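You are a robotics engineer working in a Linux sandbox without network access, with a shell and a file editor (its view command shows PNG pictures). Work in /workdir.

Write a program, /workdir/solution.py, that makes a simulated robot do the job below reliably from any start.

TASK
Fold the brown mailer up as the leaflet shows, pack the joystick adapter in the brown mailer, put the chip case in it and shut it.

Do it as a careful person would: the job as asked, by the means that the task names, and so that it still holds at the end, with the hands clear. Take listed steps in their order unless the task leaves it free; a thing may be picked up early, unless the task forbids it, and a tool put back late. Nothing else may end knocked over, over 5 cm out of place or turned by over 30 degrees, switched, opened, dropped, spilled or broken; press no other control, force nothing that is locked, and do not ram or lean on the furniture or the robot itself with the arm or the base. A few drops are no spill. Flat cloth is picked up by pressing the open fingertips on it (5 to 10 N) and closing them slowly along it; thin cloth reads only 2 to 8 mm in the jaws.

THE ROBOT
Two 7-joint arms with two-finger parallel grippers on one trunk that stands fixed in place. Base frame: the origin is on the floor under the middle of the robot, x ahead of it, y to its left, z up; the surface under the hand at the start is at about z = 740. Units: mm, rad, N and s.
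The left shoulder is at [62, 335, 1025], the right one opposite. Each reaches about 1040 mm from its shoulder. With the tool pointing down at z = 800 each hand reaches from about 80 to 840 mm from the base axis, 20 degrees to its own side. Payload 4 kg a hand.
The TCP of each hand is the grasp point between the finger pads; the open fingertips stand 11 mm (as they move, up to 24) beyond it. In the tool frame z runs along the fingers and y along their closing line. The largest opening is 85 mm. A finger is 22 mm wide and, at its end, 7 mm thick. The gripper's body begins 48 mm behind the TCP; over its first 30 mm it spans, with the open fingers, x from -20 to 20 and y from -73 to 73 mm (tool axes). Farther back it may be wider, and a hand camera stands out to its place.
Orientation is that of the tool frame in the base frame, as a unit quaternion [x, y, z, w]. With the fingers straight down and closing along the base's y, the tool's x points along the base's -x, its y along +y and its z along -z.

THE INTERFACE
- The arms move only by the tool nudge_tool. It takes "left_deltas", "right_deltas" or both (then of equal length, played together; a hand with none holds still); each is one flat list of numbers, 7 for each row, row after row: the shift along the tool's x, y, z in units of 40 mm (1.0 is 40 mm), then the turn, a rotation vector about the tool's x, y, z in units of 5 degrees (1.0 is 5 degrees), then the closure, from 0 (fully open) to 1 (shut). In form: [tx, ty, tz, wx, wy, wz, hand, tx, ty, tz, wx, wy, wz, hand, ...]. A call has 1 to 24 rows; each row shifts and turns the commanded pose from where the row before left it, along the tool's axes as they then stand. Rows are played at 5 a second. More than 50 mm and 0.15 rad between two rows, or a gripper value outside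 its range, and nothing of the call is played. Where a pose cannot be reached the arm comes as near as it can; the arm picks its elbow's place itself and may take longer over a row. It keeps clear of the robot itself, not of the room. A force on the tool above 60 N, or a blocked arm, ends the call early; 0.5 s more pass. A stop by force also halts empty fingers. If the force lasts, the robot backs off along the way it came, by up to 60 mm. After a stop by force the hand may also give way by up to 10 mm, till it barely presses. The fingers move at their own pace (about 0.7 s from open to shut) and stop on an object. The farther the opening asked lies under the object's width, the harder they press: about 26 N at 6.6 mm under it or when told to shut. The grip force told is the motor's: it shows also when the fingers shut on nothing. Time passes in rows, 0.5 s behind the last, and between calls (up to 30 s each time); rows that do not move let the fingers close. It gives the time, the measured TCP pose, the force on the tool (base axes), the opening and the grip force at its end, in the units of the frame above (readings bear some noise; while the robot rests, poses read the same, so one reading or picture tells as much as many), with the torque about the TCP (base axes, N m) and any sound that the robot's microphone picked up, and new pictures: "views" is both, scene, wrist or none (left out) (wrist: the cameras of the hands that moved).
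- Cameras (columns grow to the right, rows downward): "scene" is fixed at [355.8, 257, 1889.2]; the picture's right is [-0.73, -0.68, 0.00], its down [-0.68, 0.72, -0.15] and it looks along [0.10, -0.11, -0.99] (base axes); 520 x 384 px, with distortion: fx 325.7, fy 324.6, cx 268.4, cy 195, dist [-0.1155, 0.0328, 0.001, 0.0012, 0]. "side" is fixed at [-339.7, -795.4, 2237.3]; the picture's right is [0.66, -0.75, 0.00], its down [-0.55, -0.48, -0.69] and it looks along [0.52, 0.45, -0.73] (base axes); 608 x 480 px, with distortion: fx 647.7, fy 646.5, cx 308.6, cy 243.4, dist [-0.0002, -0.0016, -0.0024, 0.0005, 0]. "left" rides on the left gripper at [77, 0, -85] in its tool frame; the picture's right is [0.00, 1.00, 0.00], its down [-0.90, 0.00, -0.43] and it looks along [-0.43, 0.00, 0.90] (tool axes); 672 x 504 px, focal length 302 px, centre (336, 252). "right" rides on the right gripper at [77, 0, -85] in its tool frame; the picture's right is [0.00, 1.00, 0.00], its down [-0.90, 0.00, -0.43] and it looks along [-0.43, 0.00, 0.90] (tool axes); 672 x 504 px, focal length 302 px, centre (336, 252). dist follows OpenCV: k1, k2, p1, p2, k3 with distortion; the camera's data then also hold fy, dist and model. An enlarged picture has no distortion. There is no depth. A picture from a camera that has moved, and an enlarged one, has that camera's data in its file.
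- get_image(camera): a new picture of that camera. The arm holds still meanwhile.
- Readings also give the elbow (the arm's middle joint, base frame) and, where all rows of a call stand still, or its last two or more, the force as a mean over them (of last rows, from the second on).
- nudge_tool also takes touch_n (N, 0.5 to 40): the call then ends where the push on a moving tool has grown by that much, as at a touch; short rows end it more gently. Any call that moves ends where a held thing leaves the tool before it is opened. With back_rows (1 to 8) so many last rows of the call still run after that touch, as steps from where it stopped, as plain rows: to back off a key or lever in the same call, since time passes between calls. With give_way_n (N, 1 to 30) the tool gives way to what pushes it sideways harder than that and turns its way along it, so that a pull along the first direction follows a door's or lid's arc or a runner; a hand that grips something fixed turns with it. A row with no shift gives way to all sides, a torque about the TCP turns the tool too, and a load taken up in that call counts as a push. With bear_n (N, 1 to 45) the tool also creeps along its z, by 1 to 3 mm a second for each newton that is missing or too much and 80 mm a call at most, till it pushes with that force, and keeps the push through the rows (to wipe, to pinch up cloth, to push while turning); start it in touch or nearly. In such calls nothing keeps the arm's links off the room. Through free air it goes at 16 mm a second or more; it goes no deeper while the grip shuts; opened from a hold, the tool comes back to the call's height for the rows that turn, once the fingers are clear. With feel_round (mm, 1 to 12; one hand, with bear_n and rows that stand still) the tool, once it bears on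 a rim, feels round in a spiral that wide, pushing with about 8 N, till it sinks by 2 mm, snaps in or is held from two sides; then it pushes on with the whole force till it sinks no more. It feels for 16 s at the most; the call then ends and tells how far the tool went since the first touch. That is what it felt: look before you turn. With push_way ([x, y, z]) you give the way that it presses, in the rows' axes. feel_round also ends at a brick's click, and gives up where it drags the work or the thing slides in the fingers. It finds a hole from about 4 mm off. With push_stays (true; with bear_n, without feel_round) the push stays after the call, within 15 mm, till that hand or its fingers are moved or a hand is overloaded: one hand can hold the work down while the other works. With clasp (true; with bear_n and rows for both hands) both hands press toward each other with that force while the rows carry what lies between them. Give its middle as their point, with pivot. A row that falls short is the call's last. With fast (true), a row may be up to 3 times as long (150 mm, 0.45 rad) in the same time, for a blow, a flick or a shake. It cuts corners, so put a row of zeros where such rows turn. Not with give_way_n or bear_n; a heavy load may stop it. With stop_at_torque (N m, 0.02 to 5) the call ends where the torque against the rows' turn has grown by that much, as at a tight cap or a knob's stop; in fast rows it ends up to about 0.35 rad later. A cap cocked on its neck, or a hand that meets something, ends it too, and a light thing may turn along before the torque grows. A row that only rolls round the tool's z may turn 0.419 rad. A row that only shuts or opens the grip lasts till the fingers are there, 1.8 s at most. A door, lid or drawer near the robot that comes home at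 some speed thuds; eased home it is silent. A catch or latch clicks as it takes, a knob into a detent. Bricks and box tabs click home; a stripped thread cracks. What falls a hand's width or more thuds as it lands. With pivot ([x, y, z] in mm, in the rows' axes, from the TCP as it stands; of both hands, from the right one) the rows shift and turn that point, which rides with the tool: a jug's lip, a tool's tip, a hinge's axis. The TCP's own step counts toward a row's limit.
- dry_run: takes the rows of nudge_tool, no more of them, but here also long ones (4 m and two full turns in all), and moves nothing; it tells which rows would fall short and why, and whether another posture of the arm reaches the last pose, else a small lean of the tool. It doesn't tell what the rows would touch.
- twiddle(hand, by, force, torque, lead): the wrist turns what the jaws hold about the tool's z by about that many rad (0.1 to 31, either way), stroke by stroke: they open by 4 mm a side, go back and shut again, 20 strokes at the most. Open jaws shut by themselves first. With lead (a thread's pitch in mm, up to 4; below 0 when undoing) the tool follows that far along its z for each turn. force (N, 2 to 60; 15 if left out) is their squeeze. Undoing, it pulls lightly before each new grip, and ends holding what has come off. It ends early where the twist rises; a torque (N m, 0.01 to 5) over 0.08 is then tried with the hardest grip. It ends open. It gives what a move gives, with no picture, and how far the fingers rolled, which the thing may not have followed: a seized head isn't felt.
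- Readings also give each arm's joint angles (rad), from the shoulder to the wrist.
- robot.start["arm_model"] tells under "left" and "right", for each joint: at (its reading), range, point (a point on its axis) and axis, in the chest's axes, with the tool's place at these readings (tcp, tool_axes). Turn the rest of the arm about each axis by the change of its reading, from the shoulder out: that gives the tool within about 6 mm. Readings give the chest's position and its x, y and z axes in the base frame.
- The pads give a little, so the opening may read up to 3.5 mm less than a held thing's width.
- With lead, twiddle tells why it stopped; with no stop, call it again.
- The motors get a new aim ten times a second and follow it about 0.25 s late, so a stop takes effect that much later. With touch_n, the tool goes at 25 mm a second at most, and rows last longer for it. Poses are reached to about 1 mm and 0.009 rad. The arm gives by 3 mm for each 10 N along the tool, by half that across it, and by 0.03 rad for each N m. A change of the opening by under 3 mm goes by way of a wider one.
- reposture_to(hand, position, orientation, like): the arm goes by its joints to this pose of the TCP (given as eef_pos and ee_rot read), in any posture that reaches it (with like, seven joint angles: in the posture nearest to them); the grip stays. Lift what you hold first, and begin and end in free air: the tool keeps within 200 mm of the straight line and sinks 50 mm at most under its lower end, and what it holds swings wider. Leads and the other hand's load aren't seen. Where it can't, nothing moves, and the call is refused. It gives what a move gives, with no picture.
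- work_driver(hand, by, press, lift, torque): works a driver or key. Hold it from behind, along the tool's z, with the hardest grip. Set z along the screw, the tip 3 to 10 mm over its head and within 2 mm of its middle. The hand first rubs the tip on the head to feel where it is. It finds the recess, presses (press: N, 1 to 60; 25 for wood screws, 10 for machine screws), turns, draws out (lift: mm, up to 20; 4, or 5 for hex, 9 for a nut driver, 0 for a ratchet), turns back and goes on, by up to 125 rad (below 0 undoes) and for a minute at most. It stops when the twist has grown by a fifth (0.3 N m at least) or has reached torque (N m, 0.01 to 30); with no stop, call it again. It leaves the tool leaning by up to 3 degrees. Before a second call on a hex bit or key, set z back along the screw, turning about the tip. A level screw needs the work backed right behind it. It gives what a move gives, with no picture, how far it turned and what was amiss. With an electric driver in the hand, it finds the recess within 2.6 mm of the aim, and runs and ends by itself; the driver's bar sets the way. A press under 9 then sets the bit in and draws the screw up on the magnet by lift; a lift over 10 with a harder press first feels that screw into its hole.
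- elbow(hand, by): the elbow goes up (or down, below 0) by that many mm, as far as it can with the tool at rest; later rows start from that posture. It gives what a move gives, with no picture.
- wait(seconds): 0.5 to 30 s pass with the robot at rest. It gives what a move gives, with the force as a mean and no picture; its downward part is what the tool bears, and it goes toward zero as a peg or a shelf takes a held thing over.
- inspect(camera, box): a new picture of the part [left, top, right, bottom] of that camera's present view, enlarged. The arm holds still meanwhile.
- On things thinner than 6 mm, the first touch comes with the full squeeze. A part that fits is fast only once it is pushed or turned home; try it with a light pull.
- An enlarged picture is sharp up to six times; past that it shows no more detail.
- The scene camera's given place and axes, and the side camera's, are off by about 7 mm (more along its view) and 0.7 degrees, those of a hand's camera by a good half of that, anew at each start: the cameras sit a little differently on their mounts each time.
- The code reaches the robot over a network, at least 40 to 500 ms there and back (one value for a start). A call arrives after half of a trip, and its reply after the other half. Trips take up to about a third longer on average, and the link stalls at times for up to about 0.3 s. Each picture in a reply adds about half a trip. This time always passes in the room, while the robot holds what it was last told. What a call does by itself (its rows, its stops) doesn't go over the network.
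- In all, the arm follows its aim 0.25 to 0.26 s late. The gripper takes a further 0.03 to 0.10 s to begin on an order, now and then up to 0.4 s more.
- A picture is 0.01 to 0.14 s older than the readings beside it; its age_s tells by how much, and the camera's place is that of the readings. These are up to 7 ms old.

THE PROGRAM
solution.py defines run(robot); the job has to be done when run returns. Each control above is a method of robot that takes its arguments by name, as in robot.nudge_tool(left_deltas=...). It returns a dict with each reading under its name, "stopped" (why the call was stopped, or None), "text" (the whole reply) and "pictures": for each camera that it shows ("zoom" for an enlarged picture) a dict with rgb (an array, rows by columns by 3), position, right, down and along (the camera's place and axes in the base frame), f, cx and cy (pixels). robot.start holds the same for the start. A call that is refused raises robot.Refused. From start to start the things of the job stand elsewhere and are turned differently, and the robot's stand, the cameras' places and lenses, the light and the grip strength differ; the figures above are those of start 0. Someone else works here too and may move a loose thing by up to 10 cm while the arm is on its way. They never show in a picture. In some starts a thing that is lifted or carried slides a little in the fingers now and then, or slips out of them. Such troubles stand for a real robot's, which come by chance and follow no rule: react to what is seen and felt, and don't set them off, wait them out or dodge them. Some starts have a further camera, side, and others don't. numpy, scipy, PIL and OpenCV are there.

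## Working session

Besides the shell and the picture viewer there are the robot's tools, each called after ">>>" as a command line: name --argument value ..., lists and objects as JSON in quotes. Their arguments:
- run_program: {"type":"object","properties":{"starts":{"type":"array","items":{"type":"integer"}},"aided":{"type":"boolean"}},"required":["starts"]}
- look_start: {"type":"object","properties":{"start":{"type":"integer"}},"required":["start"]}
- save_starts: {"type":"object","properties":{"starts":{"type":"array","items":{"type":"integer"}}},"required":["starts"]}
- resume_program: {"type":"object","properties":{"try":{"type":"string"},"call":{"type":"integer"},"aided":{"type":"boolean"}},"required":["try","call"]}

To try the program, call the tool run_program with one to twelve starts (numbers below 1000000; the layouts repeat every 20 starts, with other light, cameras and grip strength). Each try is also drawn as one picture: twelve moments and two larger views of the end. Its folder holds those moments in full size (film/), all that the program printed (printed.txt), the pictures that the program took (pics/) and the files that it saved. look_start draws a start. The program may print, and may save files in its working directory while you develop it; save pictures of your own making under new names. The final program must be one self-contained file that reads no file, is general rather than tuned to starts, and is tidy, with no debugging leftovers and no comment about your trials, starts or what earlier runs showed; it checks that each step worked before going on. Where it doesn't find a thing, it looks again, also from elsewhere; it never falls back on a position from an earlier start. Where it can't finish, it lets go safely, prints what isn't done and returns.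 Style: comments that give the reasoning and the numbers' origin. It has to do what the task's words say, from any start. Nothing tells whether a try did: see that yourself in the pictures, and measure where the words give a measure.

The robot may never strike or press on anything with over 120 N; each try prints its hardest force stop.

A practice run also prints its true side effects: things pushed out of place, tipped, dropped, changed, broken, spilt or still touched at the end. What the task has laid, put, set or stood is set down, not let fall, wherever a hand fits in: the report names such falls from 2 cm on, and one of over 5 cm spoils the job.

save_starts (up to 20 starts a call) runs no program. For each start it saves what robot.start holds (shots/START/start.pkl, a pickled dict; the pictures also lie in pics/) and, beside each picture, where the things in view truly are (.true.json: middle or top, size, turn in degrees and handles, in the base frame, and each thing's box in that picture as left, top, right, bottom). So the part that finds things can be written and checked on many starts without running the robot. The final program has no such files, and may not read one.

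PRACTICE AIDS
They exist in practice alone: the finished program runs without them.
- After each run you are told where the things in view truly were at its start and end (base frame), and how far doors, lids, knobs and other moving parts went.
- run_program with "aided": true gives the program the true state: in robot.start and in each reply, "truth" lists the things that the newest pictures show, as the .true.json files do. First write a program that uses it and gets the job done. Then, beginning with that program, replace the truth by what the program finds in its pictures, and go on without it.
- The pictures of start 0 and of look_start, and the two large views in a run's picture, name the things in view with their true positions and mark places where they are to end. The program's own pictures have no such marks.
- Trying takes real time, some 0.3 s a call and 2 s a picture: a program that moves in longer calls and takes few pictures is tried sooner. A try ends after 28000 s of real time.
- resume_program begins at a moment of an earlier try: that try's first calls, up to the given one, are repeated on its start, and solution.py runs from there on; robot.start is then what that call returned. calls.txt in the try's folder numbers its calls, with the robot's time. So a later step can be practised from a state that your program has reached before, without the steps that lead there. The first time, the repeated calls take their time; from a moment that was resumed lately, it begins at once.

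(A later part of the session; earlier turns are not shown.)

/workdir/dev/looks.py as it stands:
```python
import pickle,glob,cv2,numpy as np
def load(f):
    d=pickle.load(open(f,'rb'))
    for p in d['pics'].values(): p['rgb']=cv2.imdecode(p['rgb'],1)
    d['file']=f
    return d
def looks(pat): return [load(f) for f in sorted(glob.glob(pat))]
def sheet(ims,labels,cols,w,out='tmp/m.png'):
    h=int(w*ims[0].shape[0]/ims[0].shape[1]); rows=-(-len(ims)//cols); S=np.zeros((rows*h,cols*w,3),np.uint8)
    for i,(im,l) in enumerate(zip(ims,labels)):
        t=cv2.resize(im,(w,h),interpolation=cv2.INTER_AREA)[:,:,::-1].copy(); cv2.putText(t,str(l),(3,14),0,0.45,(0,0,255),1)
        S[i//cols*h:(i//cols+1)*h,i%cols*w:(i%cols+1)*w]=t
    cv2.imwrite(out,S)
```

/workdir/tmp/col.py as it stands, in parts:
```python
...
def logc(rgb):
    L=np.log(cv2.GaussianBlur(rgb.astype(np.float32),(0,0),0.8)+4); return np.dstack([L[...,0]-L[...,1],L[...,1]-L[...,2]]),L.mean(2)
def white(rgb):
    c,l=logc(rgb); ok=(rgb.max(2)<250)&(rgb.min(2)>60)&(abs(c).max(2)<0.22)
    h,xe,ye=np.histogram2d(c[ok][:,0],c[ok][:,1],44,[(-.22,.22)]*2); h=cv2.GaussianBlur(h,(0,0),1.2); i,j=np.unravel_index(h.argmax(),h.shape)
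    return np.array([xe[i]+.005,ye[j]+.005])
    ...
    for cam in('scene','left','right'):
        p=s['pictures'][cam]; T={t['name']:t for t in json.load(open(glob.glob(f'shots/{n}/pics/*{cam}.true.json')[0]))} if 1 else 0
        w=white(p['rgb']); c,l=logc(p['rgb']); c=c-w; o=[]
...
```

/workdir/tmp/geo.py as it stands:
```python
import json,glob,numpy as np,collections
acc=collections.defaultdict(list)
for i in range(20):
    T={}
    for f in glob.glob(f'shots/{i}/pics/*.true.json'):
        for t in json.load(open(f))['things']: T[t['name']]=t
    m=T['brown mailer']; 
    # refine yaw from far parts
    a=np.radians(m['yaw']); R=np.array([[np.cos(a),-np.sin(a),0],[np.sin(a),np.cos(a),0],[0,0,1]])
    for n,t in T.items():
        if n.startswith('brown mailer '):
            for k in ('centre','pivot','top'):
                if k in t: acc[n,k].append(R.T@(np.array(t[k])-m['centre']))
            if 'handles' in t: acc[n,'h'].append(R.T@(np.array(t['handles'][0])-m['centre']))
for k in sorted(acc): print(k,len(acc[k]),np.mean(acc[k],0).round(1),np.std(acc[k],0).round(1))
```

```bash
cd /workdir && sed -i "s/true.json')\[0\]))}/true.json')[0]))['things']}/" tmp/col.py && python3 tmp/col.py 2>&1 | head -64;  python3 - <<'E'
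import sys; sys.path.insert(0,'dev')
from looks import *
ims=[pickle.load(open(f'shots/{n}/start.pkl','rb'))['pictures']['scene']['rgb'] for n in range(20)]
sheet(ims,range(20),5,390)
E
```

```text
0 s [-0.04  0.02] [0.18 0.25] [0.07 0.15] [0.09 0.13] [0.2  0.03]
0 l [-0.01  0.06] [0.17 0.24] [0.07 0.17]       -              -       
0 r [0.01 0.05]       -              -        [0.25 0.04] [0.18 0.82]
1 s [0.03 0.1 ] [0.17 0.25] [0.05 0.14] [0.13 0.2 ] [0.18 0.18]
1 l [-0.02  0.07] [0.18 0.25] [0.09 0.2 ]       -              -       
1 r [0.03 0.08] [0.17 0.25] [0.07 0.16] [0.26 0.04] [0.03 0.86]
2 s [-0.01  0.05] [0.16 0.24] [0.06 0.16] [0.13 0.25] [0.21 0.19]
2 l [-0.04  0.05] [0.17 0.25] [0.08 0.19]       -              -       
2 r [0.01 0.03] [0.16 0.23]       -        [ 0.23 -0.05] [0.18 0.65]
3 s [0.02 0.07] [0.17 0.25] [-0.01 -0.03] [0.13 0.17] [0.17 0.42]
3 l [0.03 0.1 ] [0.17 0.24] [0.08 0.19]       -              -       
3 r [0.08 0.11] [0.18 0.25]       -        [ 0.23 -0.05] [0.22 0.37]
4 s [-0.02  0.05] [0.17 0.23] [0.01 0.02] [0.14 0.22] [0.11 0.21]
4 l [0.03 0.08] [0.17 0.24] [0.07 0.18] [ 0.06 -0.02] [0.08 0.45]
4 r [0.02 0.03]       -              -        [0.16 0.25] [0.17 0.91]
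5 s [-0.02  0.01] [0.17 0.24] [0.07 0.17] [0.18 0.17] [0.19 0.42]
5 l [0.08 0.07] [0.17 0.24] [0.08 0.19]       -              -       
5 r [0.03 0.05] [0.17 0.23]       -              -              -       
6 s [0.06 0.07] [0.17 0.24] [0.03 0.05] [0.17 0.01] [0.08 0.38]
6 l [0.02 0.03] [0.17 0.23] [0.08 0.18] [ 0.36 -0.07] [0.15 0.8 ]
6 r [0.05 0.06] [0.17 0.24]       -        [ 0.29 -0.01] [0.2  0.61]
7 s [0.02 0.07] [0.16 0.26] [0.03 0.07] [0.08 0.19] [0.11 0.24]
7 l [-0.01  0.03] [0.17 0.25] [0.07 0.2 ] [ 0.31 -0.08] [0.13 0.96]
7 r [0.02 0.06]       -              -        [ 0.23 -0.03] [0.15 0.56]
8 s [0.03 0.12] [0.17 0.25] [0.07 0.17] [0.19 0.14] [0.16 0.61]
8 l [0.07 0.11] [0.17 0.24] [0.08 0.19]       -              -       
8 r [0.03 0.1 ]       -              -              -              -       
9 s [-0.01  0.06] [0.16 0.24] [0.03 0.09] [0.09 0.19] [-0.01 -0.03]
9 l [0.06 0.08] [0.17 0.24] [0.06 0.18]       -              -       
9 r [0.02 0.06] [0.17 0.25] [0.06 0.18] [0.28 0.07] [0.15 0.58]
10 s [-0.01  0.07] [0.17 0.24] [0.04 0.12] [ 0.11 -0.01] [ 0.17 -0.01]
10 l [0.01 0.07] [0.17 0.25] [0.07 0.2 ]       -              -       
10 r [-0.01  0.06] [0.17 0.25] [0.07 0.2 ] [ 0.23 -0.06] [0.19 0.4 ]
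11 s [-0.01  0.03] [0.17 0.24] [0.05 0.13] [0.27 0.13] [0.16 0.73]
11 l [-0.02  0.02] [0.17 0.25] [0.09 0.2 ]       -              -       
11 r [-0.01  0.05]       -              -        [0.12 0.27] [0.28 0.26]
12 s [0.02 0.07] [0.17 0.25] [0.01 0.02] [0.09 0.36] [0.2  0.17]
12 l [0.02 0.07] [0.17 0.25] [0.08 0.19] [ 0.39 -0.1 ] [0.17 0.78]
12 r [0.03 0.07]       -              -              -              -       
13 s [0.03 0.07] [0.17 0.25] [0.07 0.18] [ 0.21 -0.01] [0.13 0.34]
13 l [0.05 0.1 ] [0.17 0.24] [0.06 0.14]       -              -       
13 r [0.07 0.11] [0.17 0.27]       -        [ 0.32 -0.02] [0.13 0.89]
14 s [-0.02  0.03] [0.17 0.23] [0.04 0.1 ] [0.06 0.1 ] [ 0.08 -0.02]
14 l [-0.01  0.03] [0.17 0.24] [0.06 0.18] [0.2 0.5] [0.12 0.9 ]
14 r [-0.04  0.02] [0.16 0.24]       -        [0.22 0.03] [0.14 0.85]
15 s [0.06 0.11] [0.18 0.27] [0.06 0.18] [0.07 0.31] [0.19 0.05]
15 l [0.07 0.13] [0.18 0.25] [0.07 0.19]       -              -       
15 r [0.05 0.13] [0.17 0.26]       -        [ 0.23 -0.08] [0.1  0.55]
16 s [0.02 0.02] [0.18 0.25] [0.07 0.14] [0.21 0.04] [0.17 0.56]
16 l [0.02 0.03] [0.17 0.23] [0.08 0.18]       -              -       
16 r [-0.01  0.06] [0.16 0.25]       -        [ 0.35 -0.09] [0.12 0.81]
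17 s [0.01 0.02] [0.18 0.25] [0.06 0.14] [0.13 0.19] [0.2  0.31]
17 l [0.03 0.07] [0.16 0.26] [0.07 0.19]       -              -       
17 r [-0.02  0.01] [0.17 0.24]       -        [0.14 0.04] [0.14 0.62]
18 s [0.03 0.1 ] [0.17 0.25] [0.08 0.2 ] [0.17 0.04] [0.16 0.49]
18 l [0.02 0.07] [0.18 0.24] [0.07 0.19]       -              -       
18 r [-0.06  0.03] [0.17 0.26]       -        [ 0.34 -0.14] [0.12 0.9 ]
19 s [0.02 0.06] [0.18 0.27] [0.03 0.08] [ 0.17 -0.01] [0.06 0.19]
19 l [0.02 0.06] [0.16 0.25] [0.07 0.2 ]       -              -       
19 r [0.01 0.07] [0.16 0.24]       -        [ 0.33 -0.1 ] [0.11 0.84]
```

View /workdir/tmp/m.png

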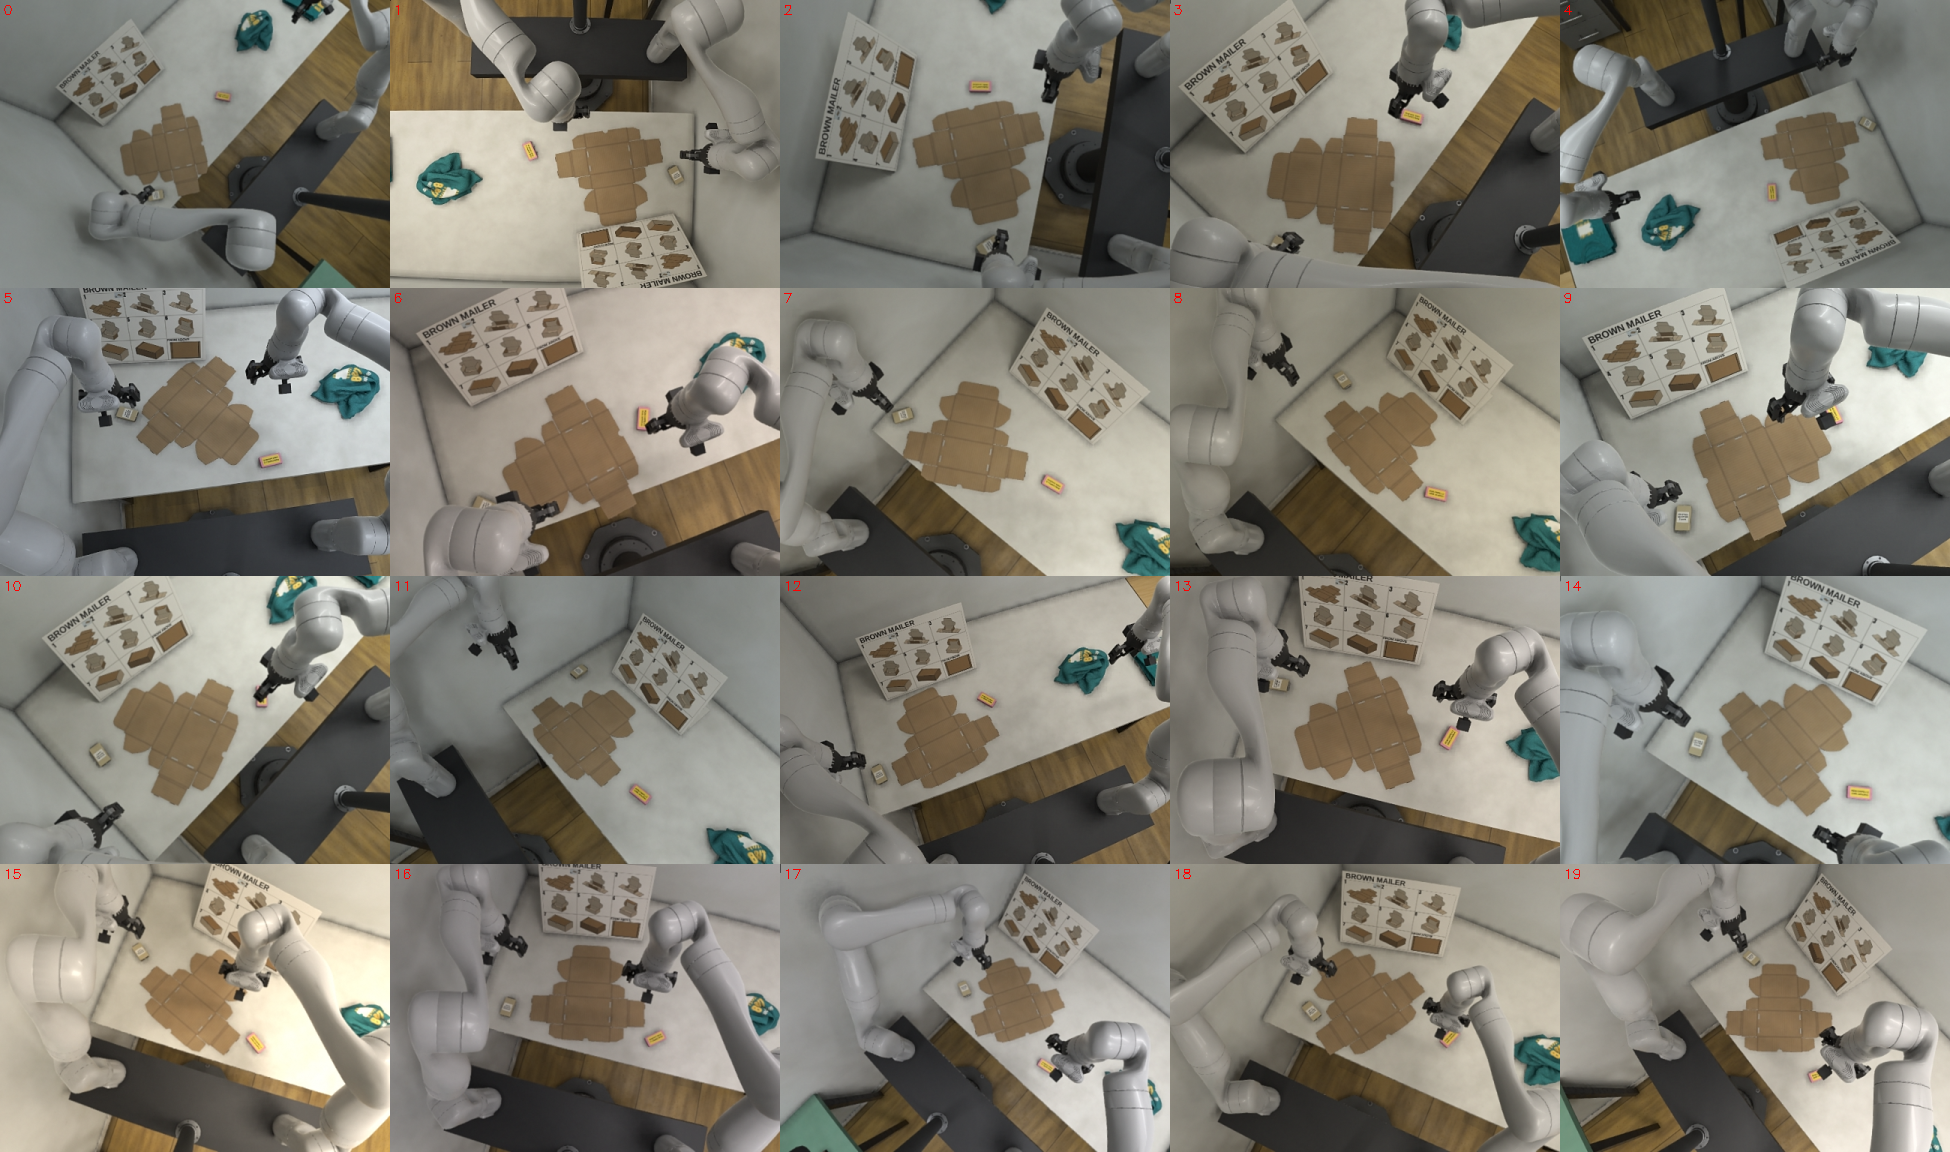

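```bash
cd /workdir && cat > tmp/col2.py <<'E'
import sys; sys.path.insert(0,'tmp')
from col import *
L=looks('runs/046_start9/look_*.pkl'); M=looks('runs/046_start11/look_*.pkl')
P=[L[3]['pics']['right'],L[6]['pics']['left'],L[12]['pics']['right'],L[23]['pics']['right'],L[16]['pics']['left'],M[8]['pics']['left'],pickle.load(open('shots/0/start.pkl','rb'))['pictures']['scene'],pickle.load(open('shots/11/start.pkl','rb'))['pictures']['left']]
ims=[]
for p in P:
    c,l=logc(p['rgb']); c=c-white(p['rgb']); ok=l>np.log(40)
    h=np.histogram2d(c[ok][:,1],c[ok][:,0],(120,90),[(-.2,1.0),(-.2,.5)])[0]
    im=cv2.applyColorMap(np.clip(np.log1p(h)*32,0,255).astype(np.uint8),cv2.COLORMAP_JET)[:,:,::-1]
    im=cv2.resize(np.ascontiguousarray(im.transpose(1,0,2)[::-1]),(480,360),interpolation=0)
    for b in np.arange(-.2,1,.2): cv2.line(im,(int((b+.2)*400),0),(int((b+.2)*400),360),(255,255,255),1)
    for a in np.arange(-.2,.5,.1): cv2.line(im,(0,int(360-(a+.2)/.7*360)),(480,int(360-(a+.2)/.7*360)),(255,255,255),1)
    ims+=[cv2.resize(p['rgb'],(480,360)),im]
sheet(ims,range(16),4,420)
E
python3 tmp/col2.py
```

```text
(no output)
```

View /workdir/tmp/m.png

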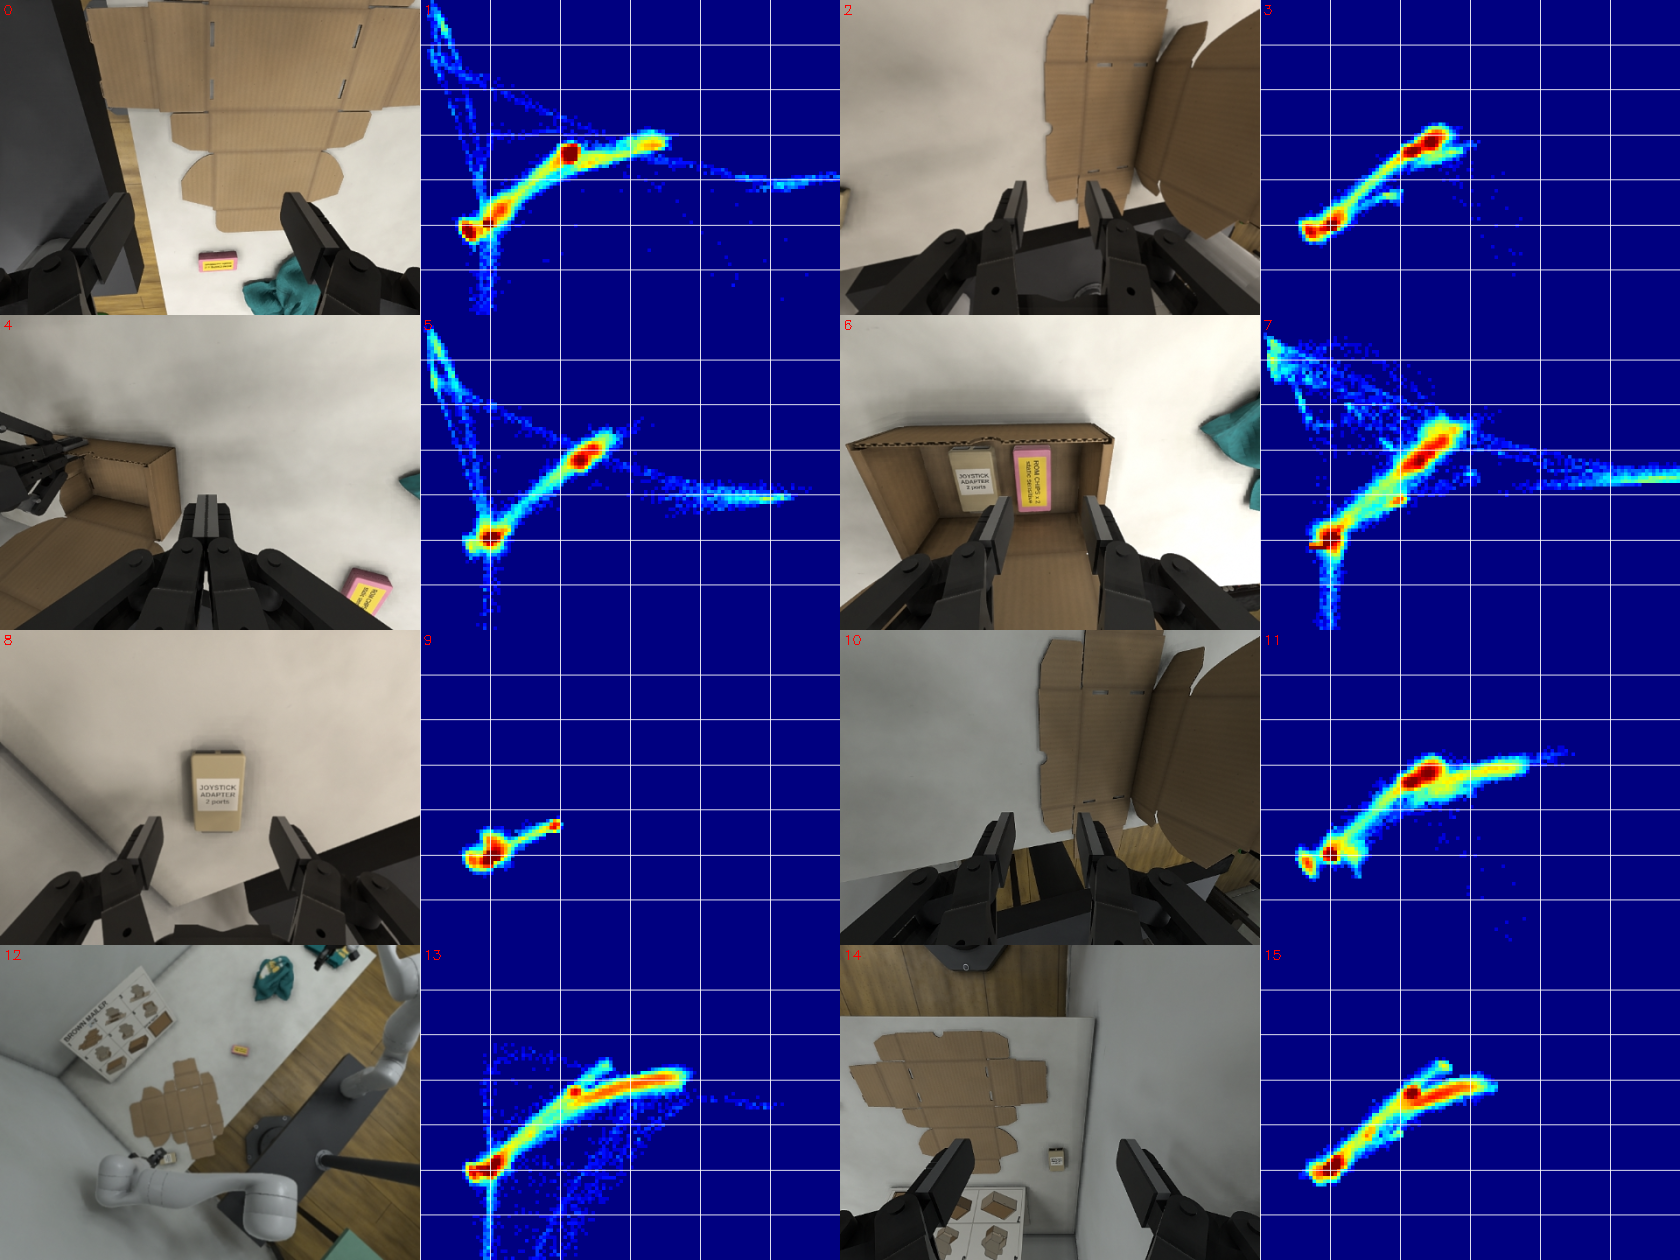

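```bash
cd /workdir && sed -n 1,75p dev/geo.py && cat dev/smoke.py
```

```text
# offline clearance model.  usage: exec after solution-like sources;  all in the mailer frame (use Frame(0,0,0))
import glob,itertools
for _f in sorted(glob.glob('/workdir/src/*.py')): exec(open(_f).read())
np.set_printoptions(precision=1,suppress=True,linewidth=200)
B=Frame(0,0,0)
def _box(x0,x1,y0,y1,z0,z1,d=3.5):
    g=[np.linspace(a,b,max(2,int(abs(b-a)/d)+1)) for a,b in((x0,x1),(y0,y1),(z0,z1))]
    I=np.stack(np.meshgrid(*[np.arange(len(a)) for a in g],indexing='ij'),-1).reshape(-1,3)
    s=np.any((I==0)|(I==[len(a)-1 for a in g]),1); I=I[s]
    return np.stack([g[k][I[:,k]] for k in range(3)],1)
def _link(p,q,hx,r):
    return np.array([(x,p[0]+(q[0]-p[0])*s+r*cos(a),p[1]+(q[1]-p[1])*s+r*sin(a)) for s in np.linspace(0,1,14) for x in(-hx,0,hx) for a in range(0,360,60)])
_fixed={'palm':_box(-20,20,-38,38,-100,-48,6),'cyl':np.array([(37.5*cos(a),37.5*sin(a),z) for a in range(0,360,12) for z in range(-85,-330,-8)]),
 'bbox':_box(-53,-30,-22,22,-121,-82,6),'cam':_box(64,97,-18,18,-115,-81,6),'white':_box(35,76,-46,46,-168,-135,7)}
def gripper(p):
    w=p.width/2; r=tip_reach(p.width); P=dict(_fixed)
    for s in(1,-1):
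        m=vec(1,s,1); n='+' if s>0 else '-'
        P['pad'+n]=_box(-11,11,w,w+7.5,r-38,r,2.5)*m
        P['back'+n]=_box(-7.5,7.5,w+7.5,w+14,r-45,r-5)*m
        P['knuck'+n]=np.vstack([_link((w+7,r-44),(w+26,r-50),13,6.5),_link((w+26,r-50),(57+7*w/42.5,-63-24*w/42.5),13,6.5)])*m
        P['ilink'+n]=_link((w+7,r-44),(12.7,-78),19,6)*m
    return {k:p.tcp+v@p.axes.T-B.origin for k,v in P.items()}
def _rot(o,ax,a):
    T=np.eye(4); T[:3,:3]=turn(ax,a); T[:3,3]=vec(*o,1.5)-T[:3,:3]@vec(*o,1.5); return T
def panels(**A):
    """angles: f,b,lid,t, and per side (prefix r=+u, l=-u): fe,be,o,top,i,w"""
    g=lambda k:A.get(k,0); X=(1,0,0); Y=(0,1,0)
    Tf=_rot((0,-56.5),X,-g('f')); Tb=_rot((0,56.5),X,g('b')); Tl=Tb@_rot((0,117.5),X,g('lid')); Tt=Tl@_rot((0,227),X,g('t'))
    R=lambda a,b,c,d:[(a,c),(b,c),(b,d),(a,d)]
    P={'floor':(np.eye(4),R(-93,93,-56.5,56.5)),'f':(Tf,R(-90,90,-116.5,-56.5)),'b':(Tb,R(-90,90,56.5,117.5)),'lid':(Tl,R(-82,82,117.5,227)),
       't':(Tt,[(-77,227),(77,227),(77,265),(72,277),(60,282),(-60,282),(-72,277),(-77,265)])}
    for s,n in((1,'r'),(-1,'l')):
        H=lambda u,k:_rot((s*u,0),Y,-s*A.get(n+k,g(k))); m=lambda L,t=1:[(s*u,t*v) for u,v in L]
        ear=[(90,60),(141.5,60),(141.5,100),(113,115),(90,115)]
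        To=H(93.3,'o'); Tp=To@H(154.5,'top')
        P[n+'fe']=(Tf@H(90,'fe'),m(ear,-1)); P[n+'be']=(Tb@H(90,'be'),m(ear)); P[n+'o']=(To,m(R(93.3,154.5,-57.5,57.5))); P[n+'top']=(Tp,m(R(154.5,161,-54,54)))
        P[n+'i']=(Tp@H(161,'i'),m([(161,-54),(219,-51),(221,-39),(221,39),(219,51),(161,54)]))
        P[n+'w']=(Tl@H(82,'w'),m([(82,120),(107,135),(124,151),(133.5,167),(133.5,203),(82,220)]))
    return P
def _pdist(Q,T,poly):
    q=(Q-T[:3,3])@T[:3,:3]; a=np.array(poly,float); b=np.roll(a,-1,0); e=b-a; d=q[:,None,:2]-a
    t=np.clip((d*e).sum(2)/(e*e).sum(1),0,1); h=np.linalg.norm(d-t[...,None]*e,axis=2).min(1)
    c=e[:,0]*d[...,1]-e[:,1]*d[...,0]; ins=(c>=0).all(1)|(c<=0).all(1); z=np.abs(q[:,2]-1.5)-1.5
    return np.where(ins,z,np.hypot(h,np.maximum(z,0)))
def clear(p,P,lim=6,skip=()):
    G=gripper(p); o=[]
    for k,Q in G.items():
        if Q[:,2].min()<lim: o.append((Q[:,2].min(),k+':table'))
        for n,(T,poly) in P.items():
            if n in skip: continue
            d=_pdist(Q,T,poly).min()
            if d<lim: o.append((d,k+':'+n))
    return ' '.join(f'{k}={d:.0f}' for d,k in sorted(o))
def apart(p,q):
    from scipy.spatial import cKDTree
    G,H=gripper(p),gripper(q); names=[k for k,v in H.items() for _ in v]; t=cKDTree(np.vstack(list(H.values())))
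    best=min((lambda d,i:(d.min(),k+'/'+names[i[d.argmin()]]))(*t.query(Q)) for k,Q in G.items())
    return f'{best[1]}={best[0]:.0f}'
def draw(scenes,views=((0,0),(90,0),(0,90)),S=1.3,c=(0,0,90),size=(420,360)):
    """scenes: list of (panels,[poses]); views: (azimuth of picture-right, elevation)"""
    rows=[]
    for P,poses in scenes:
        row=[]
        for az,el in views:
            im=np.full((size[1],size[0],3),255,'u1'); r=vec(cos(az),sin(az),0); up=vec(-sin(az)*sin(el),cos(az)*sin(el),cos(el))
            pr=lambda Q:np.stack([size[0]/2+S*(Q-c)@r,size[1]/2-S*(Q-c)@up],-1).round().astype(int)
            for p,col in zip(poses,((200,80,0),(0,140,0))):
                for Q in gripper(p).values():
                    h=cv2.convexHull(pr(Q)); cv2.polylines(im,[h],True,col,1)
            for T,poly in P.values():
                cv2.polylines(im,[pr(np.array([(u,v,1.5) for u,v in poly])@T[:3,:3].T+T[:3,3])],True,(0,0,220),1)
            cv2.rectangle(im,(0,0),size,(0,0,0)); row.append(im)
        rows.append(np.hstack(row))
    cv2.imwrite('/workdir/tmp/m.png',np.vstack(rows))
# kinematic fake robot: catches crashes and over-long rows
import sys,os,pickle,json,glob,numpy as np,runpy
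from scipy.spatial.transform import Rotation as R
n=int(sys.argv[1]) if len(sys.argv)>1 else 0
S=pickle.load(open(f'/workdir/shots/{n}/start.pkl','rb'))
T={t['name']:t for f in glob.glob(f'/workdir/shots/{n}/pics/*.true.json') for t in json.load(open(f))['things']}
os.makedirs('/workdir/tmp/smoke',exist_ok=True); os.chdir('/workdir/tmp/smoke')
G={}; exec(compile(open('/workdir/solution.py').read(),'solution.py','exec'),G)
class Fake:
    Refused=KeyError
    def __init__(s): s.start=dict(S,truth=list(T.values())); s.r={k:v for k,v in s.start.items() if k not in('pictures','arm_model')}; s.r['stopped']=None; s.calls=0
    def nudge_tool(s,**kw):
        s.calls+=1; L=[len(kw[k]) for k in kw if k.endswith('deltas')]; assert len(set(L))==1 and 7<=L[0]<=168,L
        for h in('left','right'):
            if h+'_deltas' not in kw: continue
            p=np.array(s.r[h+'_eef_pos'],float); A=R.from_quat(s.r[h+'_ee_rot'])
            for row in np.reshape(kw[h+'_deltas'],(-1,7)):
                assert np.linalg.norm(row[:3])*40<=50 and np.radians(np.linalg.norm(row[3:6])*5)<=0.15 and 0<=row[6]<=1,row
                p=p+A.apply(row[:3]*40); A=A*R.from_rotvec(np.radians(row[3:6]*5)); w=85*(1-row[6])
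                q=list(s.r[h+'_joint angles']); q[6]+=np.radians(row[5]*5)*(-1 if h=='right' else 1); s.r[h+'_joint angles']=q
            f=sys._getframe(); names=[]
            while f: names.append(f.f_code.co_name); f=f.f_back
            if w<1: w=40 if 'pick' in names else w
            s.r[h+'_eef_pos']=p.tolist(); s.r[h+'_ee_rot']=A.as_quat().tolist(); s.r[h+'_width']=w
        s.r['time_s']+=L[0]/35+0.8; s.r['heard']='click, click'
        return dict(s.r)
    def wait(s,seconds): s.r['time_s']+=seconds; return dict(s.r)
    def reposture_to(s,**kw): return dict(s.r)
    def get_image(s,camera): return dict(pictures={camera:S['pictures'].get(camera,S['pictures']['scene'])},truth=list(T.values()),text='',stopped=None)
if 'TrueEyes' in G:
    G['Dbg'].fake=True
    old=G['TrueEyes'].locate
    def locate(s,hands,box,folds,*a,**k): T['brown mailer'].update(centre=[box.x,box.y,741],yaw=box.yaw); return old(s,hands,box,folds,*a,**k)
    G['TrueEyes'].locate=locate
f=Fake(); G['run'](f); print('ok',f.calls,'calls',round(f.r['time_s']),'s')
```

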